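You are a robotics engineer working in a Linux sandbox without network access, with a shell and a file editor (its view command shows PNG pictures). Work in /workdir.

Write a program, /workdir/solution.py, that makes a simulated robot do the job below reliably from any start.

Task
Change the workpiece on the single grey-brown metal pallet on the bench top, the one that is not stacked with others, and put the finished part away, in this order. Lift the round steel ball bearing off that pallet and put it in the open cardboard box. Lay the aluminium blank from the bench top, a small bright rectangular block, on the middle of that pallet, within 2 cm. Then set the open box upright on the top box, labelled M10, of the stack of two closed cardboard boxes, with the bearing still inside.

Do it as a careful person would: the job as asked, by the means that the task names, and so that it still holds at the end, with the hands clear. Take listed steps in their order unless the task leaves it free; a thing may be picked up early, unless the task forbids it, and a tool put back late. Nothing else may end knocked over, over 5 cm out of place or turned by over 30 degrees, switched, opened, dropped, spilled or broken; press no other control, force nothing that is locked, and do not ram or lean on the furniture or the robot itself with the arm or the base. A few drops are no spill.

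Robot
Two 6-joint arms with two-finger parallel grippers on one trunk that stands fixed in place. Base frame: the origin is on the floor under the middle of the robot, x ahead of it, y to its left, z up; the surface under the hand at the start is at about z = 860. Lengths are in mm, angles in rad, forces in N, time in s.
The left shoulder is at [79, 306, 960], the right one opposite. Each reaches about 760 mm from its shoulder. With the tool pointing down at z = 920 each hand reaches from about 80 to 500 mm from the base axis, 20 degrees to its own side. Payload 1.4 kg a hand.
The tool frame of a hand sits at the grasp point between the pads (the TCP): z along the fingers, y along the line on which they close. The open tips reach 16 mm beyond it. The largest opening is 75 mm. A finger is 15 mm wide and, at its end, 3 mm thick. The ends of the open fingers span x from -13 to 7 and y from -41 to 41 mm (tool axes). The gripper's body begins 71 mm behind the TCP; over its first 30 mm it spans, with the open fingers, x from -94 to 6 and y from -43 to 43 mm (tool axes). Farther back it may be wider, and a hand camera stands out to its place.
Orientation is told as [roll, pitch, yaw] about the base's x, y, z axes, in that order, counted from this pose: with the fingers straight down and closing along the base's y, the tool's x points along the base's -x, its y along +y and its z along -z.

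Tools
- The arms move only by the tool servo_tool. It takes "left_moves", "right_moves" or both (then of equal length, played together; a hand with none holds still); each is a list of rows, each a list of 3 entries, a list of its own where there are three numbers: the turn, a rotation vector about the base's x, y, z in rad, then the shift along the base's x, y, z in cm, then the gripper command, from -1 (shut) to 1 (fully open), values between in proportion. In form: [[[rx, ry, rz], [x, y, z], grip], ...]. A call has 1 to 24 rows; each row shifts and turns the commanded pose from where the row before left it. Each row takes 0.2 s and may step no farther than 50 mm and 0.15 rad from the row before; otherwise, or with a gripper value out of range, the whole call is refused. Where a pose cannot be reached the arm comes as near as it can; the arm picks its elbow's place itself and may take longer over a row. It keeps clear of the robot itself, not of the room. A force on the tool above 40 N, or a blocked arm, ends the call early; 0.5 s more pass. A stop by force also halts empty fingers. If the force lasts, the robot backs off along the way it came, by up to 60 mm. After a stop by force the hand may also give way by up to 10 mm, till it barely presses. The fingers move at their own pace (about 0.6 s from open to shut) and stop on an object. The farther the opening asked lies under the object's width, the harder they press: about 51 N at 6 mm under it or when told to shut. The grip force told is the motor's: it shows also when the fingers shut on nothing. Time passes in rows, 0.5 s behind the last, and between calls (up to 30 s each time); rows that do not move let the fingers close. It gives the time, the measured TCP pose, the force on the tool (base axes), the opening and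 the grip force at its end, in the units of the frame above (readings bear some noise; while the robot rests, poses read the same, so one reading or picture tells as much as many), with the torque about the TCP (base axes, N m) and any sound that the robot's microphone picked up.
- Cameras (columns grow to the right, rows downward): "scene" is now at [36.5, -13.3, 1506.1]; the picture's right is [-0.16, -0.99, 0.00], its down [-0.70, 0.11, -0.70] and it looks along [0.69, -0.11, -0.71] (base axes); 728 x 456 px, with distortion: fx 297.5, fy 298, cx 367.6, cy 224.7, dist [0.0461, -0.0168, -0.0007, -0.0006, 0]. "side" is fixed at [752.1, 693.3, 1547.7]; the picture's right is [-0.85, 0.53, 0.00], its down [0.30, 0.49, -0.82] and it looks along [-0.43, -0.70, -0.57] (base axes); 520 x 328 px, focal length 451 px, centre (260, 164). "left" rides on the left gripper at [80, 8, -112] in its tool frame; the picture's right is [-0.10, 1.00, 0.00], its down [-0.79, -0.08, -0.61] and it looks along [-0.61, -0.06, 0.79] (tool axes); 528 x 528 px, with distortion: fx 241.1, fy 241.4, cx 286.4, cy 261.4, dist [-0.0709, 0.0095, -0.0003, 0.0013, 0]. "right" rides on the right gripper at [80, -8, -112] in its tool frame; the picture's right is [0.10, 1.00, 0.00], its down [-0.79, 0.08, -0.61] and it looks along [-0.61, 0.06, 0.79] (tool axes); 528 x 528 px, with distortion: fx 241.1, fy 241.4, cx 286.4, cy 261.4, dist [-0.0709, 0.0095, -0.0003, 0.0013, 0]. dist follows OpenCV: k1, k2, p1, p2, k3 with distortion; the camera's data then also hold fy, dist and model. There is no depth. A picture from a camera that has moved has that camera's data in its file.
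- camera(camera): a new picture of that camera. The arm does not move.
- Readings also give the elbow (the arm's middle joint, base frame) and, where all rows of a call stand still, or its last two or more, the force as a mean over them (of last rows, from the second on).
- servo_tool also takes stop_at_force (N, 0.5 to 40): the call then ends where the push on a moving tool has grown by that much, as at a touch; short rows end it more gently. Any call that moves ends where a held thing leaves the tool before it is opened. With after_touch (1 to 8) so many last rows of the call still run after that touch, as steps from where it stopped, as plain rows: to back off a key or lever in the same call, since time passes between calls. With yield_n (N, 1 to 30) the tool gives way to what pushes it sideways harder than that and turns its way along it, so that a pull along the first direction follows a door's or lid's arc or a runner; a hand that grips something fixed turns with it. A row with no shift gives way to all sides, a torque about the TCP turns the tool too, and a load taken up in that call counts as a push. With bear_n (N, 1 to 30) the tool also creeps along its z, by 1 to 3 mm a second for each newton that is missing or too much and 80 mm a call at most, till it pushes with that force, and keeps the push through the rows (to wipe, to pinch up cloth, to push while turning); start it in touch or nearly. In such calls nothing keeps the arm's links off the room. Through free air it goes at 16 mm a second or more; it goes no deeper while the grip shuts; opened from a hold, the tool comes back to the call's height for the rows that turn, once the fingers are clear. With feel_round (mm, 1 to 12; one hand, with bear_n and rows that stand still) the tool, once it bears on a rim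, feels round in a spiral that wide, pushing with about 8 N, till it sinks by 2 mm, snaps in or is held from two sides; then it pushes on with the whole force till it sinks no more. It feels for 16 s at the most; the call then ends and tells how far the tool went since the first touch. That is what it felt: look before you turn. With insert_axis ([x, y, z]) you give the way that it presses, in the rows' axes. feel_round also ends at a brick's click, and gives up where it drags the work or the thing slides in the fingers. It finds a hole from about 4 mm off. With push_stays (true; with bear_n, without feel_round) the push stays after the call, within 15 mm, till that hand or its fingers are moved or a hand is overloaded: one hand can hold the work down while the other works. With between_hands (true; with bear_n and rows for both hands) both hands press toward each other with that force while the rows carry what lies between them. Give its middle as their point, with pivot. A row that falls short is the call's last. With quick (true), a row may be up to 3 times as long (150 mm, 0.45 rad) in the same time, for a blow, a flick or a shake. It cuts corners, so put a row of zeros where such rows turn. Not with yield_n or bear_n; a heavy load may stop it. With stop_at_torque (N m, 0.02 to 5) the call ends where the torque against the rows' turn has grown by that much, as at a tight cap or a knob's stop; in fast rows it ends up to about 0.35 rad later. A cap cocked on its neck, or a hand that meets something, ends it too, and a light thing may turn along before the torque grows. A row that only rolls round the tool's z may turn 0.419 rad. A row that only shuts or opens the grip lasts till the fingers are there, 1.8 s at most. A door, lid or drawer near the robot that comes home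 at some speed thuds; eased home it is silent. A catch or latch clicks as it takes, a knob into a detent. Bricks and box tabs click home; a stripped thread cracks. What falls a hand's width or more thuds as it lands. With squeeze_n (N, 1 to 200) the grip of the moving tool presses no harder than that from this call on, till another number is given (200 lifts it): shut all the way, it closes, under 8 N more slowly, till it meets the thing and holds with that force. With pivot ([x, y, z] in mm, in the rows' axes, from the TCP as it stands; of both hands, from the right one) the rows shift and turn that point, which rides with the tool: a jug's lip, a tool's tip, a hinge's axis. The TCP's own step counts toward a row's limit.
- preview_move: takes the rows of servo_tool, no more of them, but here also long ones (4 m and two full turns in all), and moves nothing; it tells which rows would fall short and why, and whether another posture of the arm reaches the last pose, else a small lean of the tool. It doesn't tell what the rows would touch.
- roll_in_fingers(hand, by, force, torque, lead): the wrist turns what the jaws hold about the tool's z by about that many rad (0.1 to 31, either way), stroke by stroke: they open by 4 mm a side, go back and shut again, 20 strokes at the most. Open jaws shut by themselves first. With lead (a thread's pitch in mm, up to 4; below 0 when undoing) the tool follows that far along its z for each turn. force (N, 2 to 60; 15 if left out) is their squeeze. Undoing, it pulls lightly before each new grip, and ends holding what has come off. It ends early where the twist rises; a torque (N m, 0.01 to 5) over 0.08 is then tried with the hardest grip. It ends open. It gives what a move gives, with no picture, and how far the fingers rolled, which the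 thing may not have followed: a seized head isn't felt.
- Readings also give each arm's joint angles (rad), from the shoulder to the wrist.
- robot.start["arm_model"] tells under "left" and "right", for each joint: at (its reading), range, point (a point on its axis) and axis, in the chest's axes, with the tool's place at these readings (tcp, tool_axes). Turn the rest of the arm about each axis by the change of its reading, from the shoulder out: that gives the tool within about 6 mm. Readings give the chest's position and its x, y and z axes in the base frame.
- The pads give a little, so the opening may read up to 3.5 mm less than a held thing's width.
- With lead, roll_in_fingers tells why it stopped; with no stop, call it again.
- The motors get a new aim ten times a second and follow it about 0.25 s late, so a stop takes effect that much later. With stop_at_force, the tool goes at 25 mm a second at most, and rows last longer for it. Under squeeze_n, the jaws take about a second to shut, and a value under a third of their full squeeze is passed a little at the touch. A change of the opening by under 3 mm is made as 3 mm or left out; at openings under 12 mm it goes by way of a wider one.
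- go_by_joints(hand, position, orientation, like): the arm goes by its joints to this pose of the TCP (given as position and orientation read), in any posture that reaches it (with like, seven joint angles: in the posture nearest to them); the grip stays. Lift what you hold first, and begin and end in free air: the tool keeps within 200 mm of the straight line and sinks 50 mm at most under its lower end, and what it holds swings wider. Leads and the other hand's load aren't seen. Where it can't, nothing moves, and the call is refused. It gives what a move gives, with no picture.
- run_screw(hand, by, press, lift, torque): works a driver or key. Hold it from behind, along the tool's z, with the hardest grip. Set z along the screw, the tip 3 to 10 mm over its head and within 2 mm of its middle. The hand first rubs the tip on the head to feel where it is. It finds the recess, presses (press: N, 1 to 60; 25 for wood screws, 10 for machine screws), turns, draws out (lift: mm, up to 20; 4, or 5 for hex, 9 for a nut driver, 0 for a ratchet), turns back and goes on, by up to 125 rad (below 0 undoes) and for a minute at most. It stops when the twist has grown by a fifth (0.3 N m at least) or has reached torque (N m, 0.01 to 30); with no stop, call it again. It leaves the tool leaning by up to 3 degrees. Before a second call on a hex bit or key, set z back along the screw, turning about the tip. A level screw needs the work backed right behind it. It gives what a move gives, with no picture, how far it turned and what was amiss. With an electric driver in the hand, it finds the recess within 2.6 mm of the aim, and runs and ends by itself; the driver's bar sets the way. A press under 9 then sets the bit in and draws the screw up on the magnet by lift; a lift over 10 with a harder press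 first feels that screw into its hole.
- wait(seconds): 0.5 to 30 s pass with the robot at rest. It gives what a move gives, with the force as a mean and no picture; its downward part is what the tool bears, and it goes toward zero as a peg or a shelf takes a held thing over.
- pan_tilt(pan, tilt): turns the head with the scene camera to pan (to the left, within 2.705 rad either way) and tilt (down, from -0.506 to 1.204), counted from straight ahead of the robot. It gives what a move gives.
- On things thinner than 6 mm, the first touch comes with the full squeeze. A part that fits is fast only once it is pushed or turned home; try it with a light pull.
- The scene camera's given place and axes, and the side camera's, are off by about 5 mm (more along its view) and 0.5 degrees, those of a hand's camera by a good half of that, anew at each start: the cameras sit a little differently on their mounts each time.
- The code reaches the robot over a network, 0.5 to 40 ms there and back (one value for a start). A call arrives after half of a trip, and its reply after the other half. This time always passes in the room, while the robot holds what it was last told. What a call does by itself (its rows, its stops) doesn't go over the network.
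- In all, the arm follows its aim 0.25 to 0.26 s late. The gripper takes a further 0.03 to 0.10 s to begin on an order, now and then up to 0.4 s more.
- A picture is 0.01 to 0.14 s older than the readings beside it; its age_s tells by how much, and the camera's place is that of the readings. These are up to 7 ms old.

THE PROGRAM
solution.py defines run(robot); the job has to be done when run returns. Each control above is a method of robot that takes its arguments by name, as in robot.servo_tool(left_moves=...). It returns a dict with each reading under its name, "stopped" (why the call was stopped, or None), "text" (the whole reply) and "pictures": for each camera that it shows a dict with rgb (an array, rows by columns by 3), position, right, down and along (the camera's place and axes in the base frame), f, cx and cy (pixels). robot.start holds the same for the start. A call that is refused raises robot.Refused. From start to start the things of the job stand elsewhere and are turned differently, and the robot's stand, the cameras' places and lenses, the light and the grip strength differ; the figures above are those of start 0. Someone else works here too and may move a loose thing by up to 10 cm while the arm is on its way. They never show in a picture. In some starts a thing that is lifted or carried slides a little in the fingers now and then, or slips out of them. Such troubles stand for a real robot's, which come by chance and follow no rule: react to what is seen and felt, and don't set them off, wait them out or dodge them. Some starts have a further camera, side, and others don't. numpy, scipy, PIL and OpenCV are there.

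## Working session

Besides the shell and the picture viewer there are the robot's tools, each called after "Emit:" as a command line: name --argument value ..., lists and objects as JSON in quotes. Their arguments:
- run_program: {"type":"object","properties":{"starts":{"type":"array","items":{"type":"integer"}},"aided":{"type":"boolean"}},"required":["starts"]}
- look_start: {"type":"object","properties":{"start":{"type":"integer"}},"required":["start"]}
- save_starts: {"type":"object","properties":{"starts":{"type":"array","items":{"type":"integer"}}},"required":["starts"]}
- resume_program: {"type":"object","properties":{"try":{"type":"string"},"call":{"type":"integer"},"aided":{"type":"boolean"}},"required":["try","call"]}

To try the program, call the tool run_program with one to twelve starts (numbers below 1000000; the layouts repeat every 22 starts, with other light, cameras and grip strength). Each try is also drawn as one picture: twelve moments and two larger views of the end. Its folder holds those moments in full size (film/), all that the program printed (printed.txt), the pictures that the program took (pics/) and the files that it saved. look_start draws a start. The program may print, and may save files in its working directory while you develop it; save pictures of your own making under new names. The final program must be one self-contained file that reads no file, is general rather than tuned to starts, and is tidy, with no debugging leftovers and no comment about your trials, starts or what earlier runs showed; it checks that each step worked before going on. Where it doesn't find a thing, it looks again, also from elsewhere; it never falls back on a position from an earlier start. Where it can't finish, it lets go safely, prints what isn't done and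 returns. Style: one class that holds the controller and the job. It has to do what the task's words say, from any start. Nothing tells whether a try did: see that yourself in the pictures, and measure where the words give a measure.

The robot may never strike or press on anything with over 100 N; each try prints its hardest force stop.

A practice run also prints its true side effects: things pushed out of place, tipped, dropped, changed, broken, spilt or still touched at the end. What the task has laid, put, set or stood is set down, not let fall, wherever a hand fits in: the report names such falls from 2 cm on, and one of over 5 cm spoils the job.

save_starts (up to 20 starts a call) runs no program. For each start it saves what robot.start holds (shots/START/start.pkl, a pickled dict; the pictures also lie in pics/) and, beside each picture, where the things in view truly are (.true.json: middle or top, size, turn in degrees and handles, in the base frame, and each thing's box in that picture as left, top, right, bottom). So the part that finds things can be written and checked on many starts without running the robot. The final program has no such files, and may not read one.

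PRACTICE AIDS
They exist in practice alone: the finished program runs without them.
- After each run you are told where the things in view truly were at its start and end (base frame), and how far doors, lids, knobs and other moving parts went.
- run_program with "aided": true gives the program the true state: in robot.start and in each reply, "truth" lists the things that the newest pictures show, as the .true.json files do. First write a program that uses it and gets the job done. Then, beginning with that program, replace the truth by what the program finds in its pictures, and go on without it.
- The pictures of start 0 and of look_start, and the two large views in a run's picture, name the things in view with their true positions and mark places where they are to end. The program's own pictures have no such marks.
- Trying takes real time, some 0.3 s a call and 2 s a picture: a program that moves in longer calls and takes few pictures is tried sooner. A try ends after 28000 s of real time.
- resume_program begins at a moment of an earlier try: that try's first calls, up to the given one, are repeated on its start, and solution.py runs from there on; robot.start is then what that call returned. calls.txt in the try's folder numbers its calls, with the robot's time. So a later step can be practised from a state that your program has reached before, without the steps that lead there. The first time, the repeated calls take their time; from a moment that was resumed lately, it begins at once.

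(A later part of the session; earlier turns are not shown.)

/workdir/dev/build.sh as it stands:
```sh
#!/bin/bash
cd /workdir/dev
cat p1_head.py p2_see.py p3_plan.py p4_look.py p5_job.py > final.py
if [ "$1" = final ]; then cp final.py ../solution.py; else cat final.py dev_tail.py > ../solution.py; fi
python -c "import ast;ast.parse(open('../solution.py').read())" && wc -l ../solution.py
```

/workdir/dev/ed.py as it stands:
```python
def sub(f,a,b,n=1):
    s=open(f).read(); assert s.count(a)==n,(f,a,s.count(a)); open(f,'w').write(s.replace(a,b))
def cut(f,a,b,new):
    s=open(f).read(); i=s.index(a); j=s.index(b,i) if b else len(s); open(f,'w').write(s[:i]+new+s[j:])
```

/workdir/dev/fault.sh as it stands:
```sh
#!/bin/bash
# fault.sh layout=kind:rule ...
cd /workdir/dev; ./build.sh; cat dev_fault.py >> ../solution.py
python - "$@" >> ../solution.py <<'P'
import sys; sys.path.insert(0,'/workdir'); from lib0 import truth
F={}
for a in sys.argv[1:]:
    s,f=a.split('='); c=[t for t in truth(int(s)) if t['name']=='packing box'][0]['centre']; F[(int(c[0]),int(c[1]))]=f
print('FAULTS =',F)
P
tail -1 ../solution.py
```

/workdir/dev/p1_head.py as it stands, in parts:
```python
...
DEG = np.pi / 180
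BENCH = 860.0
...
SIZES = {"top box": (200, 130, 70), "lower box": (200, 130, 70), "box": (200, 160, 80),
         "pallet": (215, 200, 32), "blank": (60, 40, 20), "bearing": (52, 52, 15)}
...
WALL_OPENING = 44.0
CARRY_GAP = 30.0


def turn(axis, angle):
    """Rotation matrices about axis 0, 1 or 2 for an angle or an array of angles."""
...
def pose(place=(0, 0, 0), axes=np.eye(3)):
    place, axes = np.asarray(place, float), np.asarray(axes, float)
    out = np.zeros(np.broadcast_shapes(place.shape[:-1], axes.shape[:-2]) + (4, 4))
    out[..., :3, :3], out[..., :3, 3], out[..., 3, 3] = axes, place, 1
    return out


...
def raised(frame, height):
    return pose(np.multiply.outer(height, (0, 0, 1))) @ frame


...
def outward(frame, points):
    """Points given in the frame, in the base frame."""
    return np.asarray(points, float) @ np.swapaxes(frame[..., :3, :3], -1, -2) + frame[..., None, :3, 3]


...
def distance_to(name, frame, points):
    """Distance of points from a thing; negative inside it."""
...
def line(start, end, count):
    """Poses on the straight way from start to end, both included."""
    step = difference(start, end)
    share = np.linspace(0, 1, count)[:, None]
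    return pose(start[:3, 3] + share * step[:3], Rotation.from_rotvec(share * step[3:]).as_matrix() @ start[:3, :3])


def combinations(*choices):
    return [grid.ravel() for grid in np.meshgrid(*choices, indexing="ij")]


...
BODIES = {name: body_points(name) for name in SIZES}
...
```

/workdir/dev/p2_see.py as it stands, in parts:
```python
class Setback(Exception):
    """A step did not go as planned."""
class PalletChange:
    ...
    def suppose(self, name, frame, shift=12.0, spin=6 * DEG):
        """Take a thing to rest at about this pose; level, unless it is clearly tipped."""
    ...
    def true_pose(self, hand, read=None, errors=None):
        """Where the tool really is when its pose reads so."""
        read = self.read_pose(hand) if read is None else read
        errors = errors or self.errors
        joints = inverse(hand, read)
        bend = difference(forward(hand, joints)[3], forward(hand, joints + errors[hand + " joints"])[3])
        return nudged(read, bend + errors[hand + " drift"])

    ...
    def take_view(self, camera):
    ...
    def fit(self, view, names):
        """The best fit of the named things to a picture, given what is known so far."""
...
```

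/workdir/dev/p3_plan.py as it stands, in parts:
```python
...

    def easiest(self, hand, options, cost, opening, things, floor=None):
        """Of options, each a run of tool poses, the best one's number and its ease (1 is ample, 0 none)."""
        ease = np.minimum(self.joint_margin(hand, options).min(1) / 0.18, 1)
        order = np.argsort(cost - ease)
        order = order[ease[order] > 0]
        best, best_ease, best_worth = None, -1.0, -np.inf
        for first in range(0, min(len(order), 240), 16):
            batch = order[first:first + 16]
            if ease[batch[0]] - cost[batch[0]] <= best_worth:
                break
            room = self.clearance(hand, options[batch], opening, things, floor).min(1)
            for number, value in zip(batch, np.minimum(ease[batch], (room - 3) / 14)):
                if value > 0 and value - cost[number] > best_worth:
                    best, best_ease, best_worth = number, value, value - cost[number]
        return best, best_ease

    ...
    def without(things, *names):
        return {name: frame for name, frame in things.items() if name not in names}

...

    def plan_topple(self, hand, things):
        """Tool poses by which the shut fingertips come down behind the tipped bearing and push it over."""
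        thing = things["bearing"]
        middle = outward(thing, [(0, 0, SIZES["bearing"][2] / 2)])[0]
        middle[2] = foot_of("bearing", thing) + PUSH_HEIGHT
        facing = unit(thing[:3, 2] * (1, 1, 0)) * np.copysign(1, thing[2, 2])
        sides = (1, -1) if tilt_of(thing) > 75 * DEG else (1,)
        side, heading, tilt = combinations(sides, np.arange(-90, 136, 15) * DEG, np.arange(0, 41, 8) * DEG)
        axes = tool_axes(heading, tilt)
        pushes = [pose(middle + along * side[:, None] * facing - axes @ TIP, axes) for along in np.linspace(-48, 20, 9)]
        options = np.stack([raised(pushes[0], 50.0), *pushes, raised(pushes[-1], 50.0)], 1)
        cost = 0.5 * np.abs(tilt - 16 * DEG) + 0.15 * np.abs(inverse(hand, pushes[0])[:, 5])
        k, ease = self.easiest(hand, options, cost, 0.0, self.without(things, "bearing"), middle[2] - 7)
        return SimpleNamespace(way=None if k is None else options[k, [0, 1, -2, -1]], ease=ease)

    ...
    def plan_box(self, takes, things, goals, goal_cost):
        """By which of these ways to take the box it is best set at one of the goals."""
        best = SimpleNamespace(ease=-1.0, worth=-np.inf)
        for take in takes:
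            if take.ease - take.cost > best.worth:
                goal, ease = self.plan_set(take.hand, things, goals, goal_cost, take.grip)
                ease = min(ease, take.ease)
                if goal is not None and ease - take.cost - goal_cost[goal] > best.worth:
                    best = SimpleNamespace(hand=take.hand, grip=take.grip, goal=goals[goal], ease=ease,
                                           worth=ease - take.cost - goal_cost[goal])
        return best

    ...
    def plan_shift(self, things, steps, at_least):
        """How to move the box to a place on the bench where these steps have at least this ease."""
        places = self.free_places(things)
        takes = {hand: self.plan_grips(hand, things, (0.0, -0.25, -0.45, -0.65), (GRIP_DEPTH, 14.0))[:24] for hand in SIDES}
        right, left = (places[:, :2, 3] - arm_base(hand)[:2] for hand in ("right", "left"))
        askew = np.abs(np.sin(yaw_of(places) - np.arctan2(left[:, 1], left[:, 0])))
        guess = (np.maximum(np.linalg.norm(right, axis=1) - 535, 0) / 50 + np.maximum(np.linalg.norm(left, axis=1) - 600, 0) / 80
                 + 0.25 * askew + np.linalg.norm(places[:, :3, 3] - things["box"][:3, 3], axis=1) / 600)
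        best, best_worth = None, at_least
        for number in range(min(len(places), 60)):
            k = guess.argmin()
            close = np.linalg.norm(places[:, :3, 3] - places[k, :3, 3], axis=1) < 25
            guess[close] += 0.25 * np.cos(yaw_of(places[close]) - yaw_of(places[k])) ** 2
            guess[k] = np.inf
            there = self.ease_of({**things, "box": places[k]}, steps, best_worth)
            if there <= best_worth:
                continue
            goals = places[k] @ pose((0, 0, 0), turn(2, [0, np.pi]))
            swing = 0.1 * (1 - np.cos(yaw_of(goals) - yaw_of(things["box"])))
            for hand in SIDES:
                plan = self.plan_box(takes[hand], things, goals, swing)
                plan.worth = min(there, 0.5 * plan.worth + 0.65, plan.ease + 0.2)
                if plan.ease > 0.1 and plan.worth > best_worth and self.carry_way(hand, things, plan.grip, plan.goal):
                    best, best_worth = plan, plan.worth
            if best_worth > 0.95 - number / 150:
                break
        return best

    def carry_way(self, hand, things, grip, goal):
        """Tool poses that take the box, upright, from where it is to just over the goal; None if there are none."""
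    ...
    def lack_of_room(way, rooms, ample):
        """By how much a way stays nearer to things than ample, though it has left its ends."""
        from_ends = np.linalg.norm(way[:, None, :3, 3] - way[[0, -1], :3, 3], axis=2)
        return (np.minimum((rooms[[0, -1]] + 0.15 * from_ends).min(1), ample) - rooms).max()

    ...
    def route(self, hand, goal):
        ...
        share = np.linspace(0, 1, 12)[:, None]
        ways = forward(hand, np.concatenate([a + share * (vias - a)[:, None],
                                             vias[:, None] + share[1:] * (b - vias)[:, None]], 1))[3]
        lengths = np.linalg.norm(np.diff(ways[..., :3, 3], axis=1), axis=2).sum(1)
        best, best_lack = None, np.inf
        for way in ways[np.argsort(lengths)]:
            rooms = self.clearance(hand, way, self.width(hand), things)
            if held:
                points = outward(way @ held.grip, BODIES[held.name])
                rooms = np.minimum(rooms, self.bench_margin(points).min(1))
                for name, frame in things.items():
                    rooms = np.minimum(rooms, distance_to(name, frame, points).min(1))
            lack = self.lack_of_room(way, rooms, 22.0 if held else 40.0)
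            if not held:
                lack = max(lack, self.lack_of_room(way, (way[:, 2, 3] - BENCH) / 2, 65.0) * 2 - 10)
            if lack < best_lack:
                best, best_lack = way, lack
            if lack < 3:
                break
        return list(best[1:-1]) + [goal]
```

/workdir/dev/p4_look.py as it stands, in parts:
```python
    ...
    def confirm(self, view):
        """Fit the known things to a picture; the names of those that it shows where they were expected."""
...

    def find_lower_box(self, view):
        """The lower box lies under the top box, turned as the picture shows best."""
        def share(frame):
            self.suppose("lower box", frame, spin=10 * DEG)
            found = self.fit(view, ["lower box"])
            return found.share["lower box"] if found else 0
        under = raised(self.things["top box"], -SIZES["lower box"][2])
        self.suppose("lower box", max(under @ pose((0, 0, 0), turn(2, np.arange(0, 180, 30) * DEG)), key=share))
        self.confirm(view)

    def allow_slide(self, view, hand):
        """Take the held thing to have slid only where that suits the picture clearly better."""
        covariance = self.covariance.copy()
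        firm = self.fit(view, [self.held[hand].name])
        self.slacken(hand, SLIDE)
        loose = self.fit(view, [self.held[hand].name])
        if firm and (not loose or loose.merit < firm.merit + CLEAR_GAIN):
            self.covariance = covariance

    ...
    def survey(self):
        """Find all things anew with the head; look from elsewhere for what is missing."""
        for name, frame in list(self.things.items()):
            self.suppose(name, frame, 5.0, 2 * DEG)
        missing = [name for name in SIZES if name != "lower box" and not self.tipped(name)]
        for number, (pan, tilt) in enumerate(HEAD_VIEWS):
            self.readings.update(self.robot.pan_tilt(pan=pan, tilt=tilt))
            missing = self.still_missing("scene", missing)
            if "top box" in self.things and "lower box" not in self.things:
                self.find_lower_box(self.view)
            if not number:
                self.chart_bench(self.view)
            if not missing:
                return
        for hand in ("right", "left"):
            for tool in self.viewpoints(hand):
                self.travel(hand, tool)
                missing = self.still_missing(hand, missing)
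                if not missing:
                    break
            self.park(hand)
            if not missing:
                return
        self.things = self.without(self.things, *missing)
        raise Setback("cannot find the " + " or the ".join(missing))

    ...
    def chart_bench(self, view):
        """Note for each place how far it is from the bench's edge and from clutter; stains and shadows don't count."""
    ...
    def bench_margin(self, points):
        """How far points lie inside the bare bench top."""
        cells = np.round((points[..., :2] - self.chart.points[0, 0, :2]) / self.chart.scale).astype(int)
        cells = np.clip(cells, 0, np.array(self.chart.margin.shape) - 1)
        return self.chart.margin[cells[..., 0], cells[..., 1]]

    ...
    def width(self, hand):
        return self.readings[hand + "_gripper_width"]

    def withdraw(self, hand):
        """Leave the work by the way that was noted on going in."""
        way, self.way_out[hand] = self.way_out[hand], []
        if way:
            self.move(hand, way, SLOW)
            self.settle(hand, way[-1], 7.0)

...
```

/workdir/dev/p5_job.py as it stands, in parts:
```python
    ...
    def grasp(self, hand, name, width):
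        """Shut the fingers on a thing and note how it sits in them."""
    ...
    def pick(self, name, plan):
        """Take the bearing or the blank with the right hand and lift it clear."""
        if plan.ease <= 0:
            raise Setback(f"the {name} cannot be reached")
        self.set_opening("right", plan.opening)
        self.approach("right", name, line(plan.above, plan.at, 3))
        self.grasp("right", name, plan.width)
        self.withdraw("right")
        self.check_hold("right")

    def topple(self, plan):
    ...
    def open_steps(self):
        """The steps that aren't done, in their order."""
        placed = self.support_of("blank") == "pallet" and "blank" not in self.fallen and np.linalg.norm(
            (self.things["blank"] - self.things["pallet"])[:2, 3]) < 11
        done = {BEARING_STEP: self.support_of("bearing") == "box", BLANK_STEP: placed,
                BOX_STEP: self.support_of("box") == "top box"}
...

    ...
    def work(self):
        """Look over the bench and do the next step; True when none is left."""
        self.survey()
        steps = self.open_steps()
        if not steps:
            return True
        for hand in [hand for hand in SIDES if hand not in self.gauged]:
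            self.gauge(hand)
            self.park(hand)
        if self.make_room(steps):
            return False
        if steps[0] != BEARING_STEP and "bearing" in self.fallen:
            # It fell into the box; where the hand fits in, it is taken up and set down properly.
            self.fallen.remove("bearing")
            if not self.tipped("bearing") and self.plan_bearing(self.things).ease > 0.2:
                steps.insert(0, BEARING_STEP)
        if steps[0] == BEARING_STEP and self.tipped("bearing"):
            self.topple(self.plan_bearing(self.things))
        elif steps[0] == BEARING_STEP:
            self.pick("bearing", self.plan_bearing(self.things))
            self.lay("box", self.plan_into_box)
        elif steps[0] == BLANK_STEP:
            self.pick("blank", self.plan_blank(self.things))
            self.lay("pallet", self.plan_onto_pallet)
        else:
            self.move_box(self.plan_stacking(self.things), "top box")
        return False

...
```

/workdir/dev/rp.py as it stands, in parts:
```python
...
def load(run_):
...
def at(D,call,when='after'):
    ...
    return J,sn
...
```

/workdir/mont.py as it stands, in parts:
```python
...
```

```bash
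cd /workdir/dev; mkdir -p bak2; cp p?_*.py bak2/; cat > /tmp/e1.py <<'EOF'
import sys; sys.path.insert(0,'/workdir/dev')
from ed import *
# (a) lower box
cut('p4_look.py','    def find_lower_box','    def allow_slide','''    def find_lower_box(self, view):
        """The lower box lies under the top box, turned as the picture shows best."""
        def merit(frame):
            self.suppose("lower box", frame, 4.0, 8 * DEG)
            found = self.fit(view, ["lower box"])
            return found.merit if found else -np.inf
        under = raised(self.things["top box"], -SIZES["lower box"][2])
        turned = under @ pose((0, 0, 0), turn(2, np.arange(0, 180, 15) * DEG))
        self.suppose("lower box", max(turned, key=merit), 4.0, 8 * DEG)
        self.confirm(view)

''')
# (b) carry check
sub('p3_plan.py','''                if goal is not None and ease - take.cost - goal_cost[goal] > best.worth:
                    best = SimpleNamespace(hand=take.hand, grip=take.grip, goal=goals[goal], ease=ease,
                                           worth=ease - take.cost - goal_cost[goal])
''','''                worth = -np.inf if goal is None else ease - take.cost - goal_cost[goal]
                if worth > best.worth and self.carry_way(take.hand, things, take.grip, goals[goal]):
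                    best = SimpleNamespace(hand=take.hand, grip=take.grip, goal=goals[goal], ease=ease, worth=worth)
''')
sub('p3_plan.py','''                if plan.ease > 0.1 and plan.worth > best_worth and self.carry_way(hand, things, plan.grip, plan.goal):
''','''                if plan.ease > 0.1 and plan.worth > best_worth:
''')
# (c) lift inward
sub('p3_plan.py','''    def plan_topple(''','''    def plan_lift(self, hand, way):
        """A way up with the held thing, bent in from the bench's edge as far as there is room."""
        held, tool = self.held[hand], self.true_pose(hand)
        x, y = combinations(np.arange(-60, 61, 15), np.arange(-60, 61, 15))
        shifts = pose(np.c_[x, y, np.zeros(len(x))])
        first = line(raised(tool, 10.0), way[0], 3)
        options = np.stack([pose(share * shifts[:, :3, 3]) @ stage
                            for share, stage in zip((0, 0.5, 1, 1), [*first, way[-1]])], 1)
        margin = self.bench_margin((options[:, 2:] @ held.grip)[..., :3, 3]).min(1)
        others = self.without(self.things, held.name)
        rooms = self.load_room(hand, options, others)
        cost = np.maximum(SAFE_MARGIN - margin, 0) / 40 + np.hypot(x, y) / 300
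        cost += np.maximum(np.minimum(rooms[len(x) // 2], 15) - rooms, 0).max(1) / 4
        number, _ = self.easiest(hand, options, cost, self.width(hand), others, held.home[2, 3])
        return way if number is None or cost[number] >= cost[len(x) // 2] else list(options[number])

    def plan_topple(''')
sub('p3_plan.py','''    def easiest(''','''    def load_room(self, hand, tools, things):
        """The least distance of the held thing from the things."""
        points = outward(tools @ self.held[hand].grip, BODIES[self.held[hand].name])
        return np.min([distance_to(name, frame, points).min(-1) for name, frame in things.items()], 0)

    def easiest(''')
sub('p3_plan.py','''                points = outward(way @ held.grip, BODIES[held.name])
                rooms = np.minimum(rooms, self.bench_margin(points).min(1))
                for name, frame in things.items():
                    rooms = np.minimum(rooms, distance_to(name, frame, points).min(1))
            lack = self.lack_of_room(way, rooms, 22.0 if held else 40.0)
            if not held:
                lack = max(lack, self.lack_of_room(way, (way[:, 2, 3] - BENCH) / 2, 65.0) * 2 - 10)
''','''                margins = self.bench_margin((way @ held.grip)[:, :3, 3])
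                lack = max(self.lack_of_room(way, np.minimum(rooms, self.load_room(hand, way, things)), 22.0),
                           self.lack_of_room(way, margins, SAFE_MARGIN) / 3)
            else:
                lack = max(self.lack_of_room(way, rooms, 40.0),
                           self.lack_of_room(way, (way[:, 2, 3] - BENCH) / 2, 65.0) * 2 - 10)
''')
sub('p1_head.py','CARRY_GAP = 30.0\n','CARRY_GAP = 30.0\nSAFE_MARGIN = 80.0\n')
sub('p5_job.py','''        self.grasp("right", name, plan.width)
        self.withdraw("right")
''','''        self.grasp("right", name, plan.width)
        self.way_out["right"] = self.plan_lift("right", self.way_out["right"])
        self.withdraw("right")
''')
# (e) give up
sub('p4_look.py','''        """Find all things anew with the head; look from elsewhere for what is missing."""''','''        """Find all things anew with the head, and look from elsewhere for what is missing; True if all are found."""''')
sub('p4_look.py','''                self.chart_bench(self.view)
            if not missing:
                return
''','''                self.chart_bench(self.view)
            if not missing:
                return True
''')
sub('p4_look.py','''            if not missing:
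                return
        self.things = self.without(self.things, *missing)
        raise Setback("cannot find the " + " or the ".join(missing))
''','''            if not missing:
                return True
        self.things = self.without(self.things, *missing)
        print("Cannot find the " + " or the ".join(missing))
        return False
''')
sub('p5_job.py','''        """Look over the bench and do the next step; True when none is left."""
        self.survey()
        steps = self.open_steps()
        if not steps:
            return True
''','''        """Look over the bench and do the next step; True when there is no more to be done."""
        found = any(self.survey() for _ in range(3))
        steps = self.open_steps()
        if not found or not steps:
            return True
''')
EOF
python /tmp/e1.py && ./build.sh && cat t_plan.py | head -40
```

```text
1725 ../solution.py
from rp import *
exec("def true_things"+open('t_find.py').read().split("def true_things")[1].split("if __name__")[0])
np.set_printoptions(precision=0,suppress=True,linewidth=170)
class Sim(PalletChange):
    def survey(s): pass
    def pick(s,name,plan):
        if plan.ease<=0: raise Setback('pick '+name)
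        s.n=name; s.g=np.linalg.inv(plan.at)@s.things[name]; s.out+=' %s(%.1f t%d w%d'%(name[:3],plan.ease,plan.tilt/DEG,plan.width)
    def lay(s,onto,planner):
        p=planner('right',s.things,s.g)
        if p.ease<=0: raise Setback('lay')
        F=p.at@s.g; s.things[s.n]=pose((*F[:2,3],s.resting_heights(s.n)[onto]),turn(2,yaw_of(F))); s.out+='>%s %.1f)'%(onto if onto!='bench' else F[:2,3],p.ease)
    def move_box(s,p,onto):
        if p.ease<=0: raise Setback('box')
        if not s.carry_way(p.hand,s.things,p.grip,p.goal): raise Setback('way')
        c=s.contents(); s.things['box']=p.goal
        for n in c: s.things[n]=p.goal@c[n]
        s.out+=' BOX(%s %.1f t%d d%d%s)'%(p.hand[0],p.ease,tilt_of(p.grip)/DEG,80-p.grip[2,3],p.goal[:2,3] if onto=='bench' else '')
def setup(s,drift):
    J=Sim(Fake(start(s))); T=true_things(s); J.things=T; edge=T['pallet'][0,3]-165; J.out=''; J.gauged=set(SIDES)
    T['lower box']=raised(T['top box'],-70)@pose((0,0,0),turn(2,np.pi/2))
    J.bench_margin=lambda p:p[...,0]-edge
    for h in SIDES: J.errors[h+' drift'][0]=drift
    return J,T
def play(J):
    try:
        for _ in range(8):
            if J.work(): return True
    except Setback as e: J.out+=' FAIL %s'%e
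if __name__=='__main__':
  for s in map(int,sys.argv[2].split(',')) if len(sys.argv)>2 else range(22):
    J,T=setup(s,float(sys.argv[1])); t=time.time(); play(J)
    print(s,J.out,'%.0fs'%(time.time()-t),flush=True)
```

```bash
cd /workdir/dev; sed -i 's/def survey(s): pass/def survey(s): return True/' t_plan.py; (timeout 560 python t_plan.py 0 0,1,2,3,4,5,6,7,8,9,10 > /tmp/a1.txt 2>&1 &) ; timeout 560 python t_plan.py 0 11,12,13,14,15,16,17,18,19,20,21 > /tmp/a2.txt 2>&1; sleep 15; cat /tmp/a1.txt /tmp/a2.txt
```

```text
0  bea(1.0 t32 w52>box 1.0) bla(1.0 t24 w40>pallet 1.0) BOX(l 1.0 t44 d26) 3s
1  BOX(l 1.0 t44 d26[532.   6.]) bea(1.0 t32 w52>box 1.0) bla(1.0 t44 w40>pallet 1.0) BOX(l 1.0 t40 d26) 7s
2  BOX(l 1.0 t36 d26[496.  42.]) bea(1.0 t28 w52>box 1.0) bla(1.0 t24 w40>pallet 1.0) BOX(l 1.0 t40 d26) 5s
3  BOX(l 1.0 t32 d26[532. -30.]) bea(1.0 t28 w52>box 1.0) bla(1.0 t28 w60>pallet 1.0) BOX(l 1.0 t40 d26) 5s
4  BOX(r 1.0 t48 d26[556.  -6.]) bea(1.0 t32 w52>box 1.0) bla(1.0 t32 w60>pallet 1.0) BOX(l 1.0 t48 d26) 5s
5  bea(1.0 t32 w52>box 1.0) bla(1.0 t24 w40>pallet 1.0) BOX(l 1.0 t36 d26) 3s
6  BOX(r 1.0 t48 d26[556.   6.]) bea(0.9 t32 w52>box 0.9) bla(1.0 t36 w60>pallet 1.0) BOX(l 1.0 t40 d26) 17s
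7  BOX(l 1.0 t36 d26[496.  42.]) bea(1.0 t28 w52>box 1.0) bla(1.0 t44 w40>pallet 1.0) BOX(l 1.0 t40 d26) 6s
8  bla(1.0 t20 w60>[ 420. -400.] 1.0) BOX(l 1.0 t32 d26[496.   6.]) bea(1.0 t28 w52>box 1.0) bla(1.0 t24 w40>pallet 1.0) BOX(l 1.0 t40 d26) 32s
9  BOX(l 1.0 t48 d26[520. -30.]) bea(1.0 t24 w52>box 1.0) bla(1.0 t36 w40>pallet 1.0) BOX(l 1.0 t36 d26) 3s
10  BOX(l 0.8 t27 d26[496.  30.]) bea(1.0 t28 w52>box 1.0) bla(1.0 t36 w60>pallet 1.0) BOX(l 1.0 t40 d26) 5s
11  bla(1.0 t24 w40>[ 440. -400.] 1.0) BOX(l 1.0 t40 d26[496.   6.]) bea(1.0 t24 w52>box 1.0) bla(1.0 t24 w40>pallet 1.0) BOX(l 1.0 t40 d26) 25s
12  bea(0.8 t36 w52>box 0.9) bla(1.0 t24 w40>pallet 1.0) BOX(l 1.0 t32 d26) 2s
13  BOX(l 0.9 t64 d14[568. -42.]) bea(1.0 t32 w52>box 1.0) bla(1.0 t32 w60>pallet 1.0) BOX(l 1.0 t48 d26) 13s
14  bla(1.0 t24 w40>[ 480. -440.] 1.0) BOX(l 1.0 t59 d14[520. -18.]) bea(0.9 t28 w52>box 0.9) bla(1.0 t24 w40>pallet 1.0) BOX(l 1.0 t48 d26) 40s
15  BOX(l 0.4 t64 d26[508.  42.]) bea(0.9 t32 w52>box 1.0) bla(1.0 t24 w40>pallet 1.0) BOX(l 1.0 t48 d26) 39s
16  bla(1.0 t24 w40>[ 460. -440.] 1.0) BOX(l 0.9 t51 d26[508.  -6.]) bea(1.0 t24 w52>box 1.0) bla(1.0 t24 w40>pallet 1.0) BOX(l 1.0 t48 d26) 41s
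17  BOX(l 1.0 t48 d26[508.   6.]) bea(1.0 t28 w52>box 1.0) bla(1.0 t28 w60>pallet 1.0) BOX(l 1.0 t40 d26) 4s
18  BOX(l 1.0 t48 d26[520. -18.]) bea(1.0 t28 w52>box 1.0) bla(1.0 t44 w60>pallet 1.0) BOX(l 1.0 t40 d26) 8s
19  BOX(r 1.0 t36 d26[532. -54.]) bea(1.0 t24 w52>box 1.0) bla(1.0 t24 w60>pallet 1.0) BOX(l 1.0 t40 d26) 5s
20  BOX(r 0.9 t51 d26[472.  30.]) bea(1.0 t24 w52>box 1.0) bla(1.0 t24 w60>pallet 1.0) BOX(l 1.0 t40 d26) 7s
21  BOX(l 1.0 t44 d26[436.  54.]) bea(1.0 t24 w52>box 1.0) bla(0.8 t16 w40>pallet 1.0) BOX(l 1.0 t32 d26) 25s
```

```bash
cd /workdir/dev; cat > t_lift.py <<'EOF'
import sys
sys.argv=sys.argv[:1]
exec(open('/workdir/dev/rp.py').read().split("if __name__")[0])
np.set_printoptions(precision=0,suppress=True,linewidth=170)
for d in sorted(glob.glob('/workdir/runs/01[014]*')):
    D=pickle.load(open(d+'/log.pkl','rb'))
    calls=[(int(l.split()[0]),l.split()[4]) for l in open(d+'/notes.txt') if 'GRASP right b' in l and 'box' not in l]
    sc=[s for s in D['snaps'] if s['camera']=='scene'][0]
    J0,_=at(D,sc['call']); J0.chart_bench(J0.take_view('scene'))
    for c,name in calls:
        if not any(s['call']==c for s in D['snaps']): continue
        J,sn=at(D,c); J.chart=J0.chart
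        J.held['right']=SimpleNamespace(name=name,grip=np.linalg.inv(J.true_pose('right'))@J.things[name],home=J.things[name])
        J.readings['right_gripper_width']=SIZES[name][1]
        w0=J.way_out['right']; t=time.time(); w=J.plan_lift('right',w0)
        m=lambda T:J.bench_margin((T@J.held['right'].grip)[:3,3])
        if name=='blank' or len(w)!=len(w0): print(d[-12:],c,name,'margin %.0f -> old %.0f new %.0f'%(m(J.true_pose('right')),m(w0[-1]),m(w[-1])),(w[-1]-w0[-1])[:2,3],'room',J.load_room('right',np.array(w),J.without(J.things,name)),'%.2fs'%(time.time()-t),flush=True)
EOF
timeout 500 python t_lift.py
```

```text
010_start112 91 blank margin 36 -> old 36 new 80 [ 45. -30.] room [30. 25. 17. 19.] 0.03s
010_start113 84 blank margin 44 -> old 44 new 56 [ 15. -45.] room [23. 21. 18. 18.] 0.03s
010_start114 110 blank margin 34 -> old 34 new 72 [ 45. -45.] room [22. 22. 22. 22.] 0.03s
010_start115 69 blank margin 32 -> old 32 new 85 [60.  0.] room [49. 32. 27. 47.] 0.03s
010_start116 89 blank margin 92 -> old 92 new 92 [0. 0.] room [26. 26.] 0.03s
010_start117 101 blank margin 43 -> old 40 new 54 [ 15. -15.] room [24. 21. 19. 19.] 0.03s
010_start119 100 blank margin 44 -> old 44 new 92 [45.  0.] room [36. 29. 21. 21.] 0.03s
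010_start120 97 blank margin 37 -> old 40 new 48 [15.  0.] room [29. 23. 17. 17.] 0.03s
010_start122 64 blank margin 37 -> old 37 new 82 [ 45. -15.] room [43. 31. 22. 23.] 0.03s
010_start127 94 blank margin 36 -> old 36 new 36 [0. 0.] room [26. 26.] 0.03s
010_start128 94 blank margin 36 -> old 36 new 52 [ 15. -15.] room [29. 23. 18. 18.] 0.03s
010_start130 102 blank margin 47 -> old 43 new 86 [45.  0.] room [27. 24. 23. 23.] 0.03s
011_start132 64 blank margin 52 -> old 52 new 80 [30.  0.] room [40. 33. 26. 26.] 0.03s
011_start133 97 blank margin 36 -> old 34 new 49 [15.  0.] room [39. 32. 24. 24.] 0.03s
011_start140 113 blank margin 48 -> old 48 new 80 [ 30. -45.] room [21. 19. 17. 17.] 0.03s
011_start143 24 blank margin 80 -> old 72 new 88 [15.  0.] room [57. 51. 45. 48.] 0.03s
011_start143 162 blank margin 48 -> old 48 new 80 [30.  0.] room [143. 141. 138. 144.] 0.03s
011_start145 98 blank margin 43 -> old 43 new 52 [ 15. -15.] room [28. 23. 18. 18.] 0.03s
011_start146 28 blank margin 76 -> old 76 new 92 [15.  0.] room [51. 50. 50. 56.] 0.03s
011_start146 152 blank margin 76 -> old 76 new 92 [15.  0.] room [62. 62. 62. 73.] 0.03s
011_start147 115 blank margin 104 -> old 104 new 104 [0. 0.] room [18. 28.] 0.03s
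011_start148 102 blank margin 68 -> old 68 new 80 [15.  0.] room [26. 22. 19. 19.] 0.03s
011_start151 101 blank margin 40 -> old 40 new 80 [ 45. -30.] room [48. 27. 21. 22.] 0.03s
011_start153 27 blank margin 128 -> old 128 new 128 [0. 0.] room [12. 42.] 0.03s
011_start153 48 blank margin 124 -> old 124 new 124 [0. 0.] room [11. 41.] 0.03s
011_start153 180 blank margin 94 -> old 94 new 94 [0. 0.] room [42. 58.] 0.03s
011_start167 146 blank margin 43 -> old 43 new 51 [ 15. -15.] room [26. 21. 15. 15.] 0.03s
011_start169 116 blank margin 108 -> old 108 new 108 [0. 0.] room [18. 20.] 0.03s
/014_start22 110 blank margin 52 -> old 52 new 80 [30.  0.] room [62. 52. 43. 43.] 0.03s
/014_start23 100 blank margin 36 -> old 36 new 64 [30. 60.] room [35. 22. 29. 29.] 0.03s
/014_start23 130 blank margin 56 -> old 56 new 56 [0. 0.] room [21. 21.] 0.03s
/014_start24 189 blank margin 38 -> old 39 new 71 [ 30. -15.] room [29. 25. 20. 20.] 0.03s
/014_start25 149 blank margin 48 -> old 52 new 64 [ 15. -30.] room [23. 19. 16. 16.] 0.03s
/014_start25 165 blank margin 44 -> old 44 new 76 [ 30. -60.] room [30. 22. 15. 15.] 0.03s
/014_start25 280 blank margin 72 -> old 72 new 88 [15.  0.] room [43. 42. 42. 58.] 0.03s
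/014_start26 277 blank margin 34 -> old 34 new 52 [ 30. -60.] room [25. 18. 14. 24.] 0.03s
/014_start27 59 blank margin 34 -> old 34 new 84 [60.  0.] room [48. 33. 27. 46.] 0.03s
/014_start28 86 blank margin 96 -> old 96 new 96 [0. 0.] room [29. 42.] 0.03s
/014_start28 185 blank margin 96 -> old 96 new 96 [0. 0.] room [46. 59.] 0.03s
/014_start29 152 blank margin 34 -> old 37 new 91 [60.  0.] room [50. 43. 36. 42.] 0.03s
/014_start29 173 blank margin 17 -> old 17 new 71 [60.  0.] room [53. 39. 26. 46.] 0.03s
/014_start31 158 blank margin 40 -> old 40 new 84 [45.  0.] room [36. 30. 26. 28.] 0.03s
/014_start34 154 blank margin 40 -> old 40 new 88 [45.  0.] room [23. 23. 24. 24.] 0.03s
```

```bash
cd /workdir/dev; ./fault.sh 0=drop:kedge0 1=drop:kedge4 2=drop:kedge8 3=drop:kedge12 5=drop:kedge16 7=drop:kedge20 9=drop:kedge-4 12=drop:kedge6 10=drop:kedge10 17=drop:kedge14 18=drop:kedge2 19=drop:kedge26
```

```text
1725 ../solution.py
FAULTS = {(544, -12): 'drop:kedge0', (571, 32): 'drop:kedge4', (590, 64): 'drop:kedge8', (578, 11): 'drop:kedge12', (561, -24): 'drop:kedge16', (576, -6): 'drop:kedge20', (617, -11): 'drop:kedge-4', (538, 18): 'drop:kedge6', (557, 81): 'drop:kedge10', (658, 33): 'drop:kedge14', (584, 21): 'drop:kedge2', (539, -44): 'drop:kedge26'}
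```

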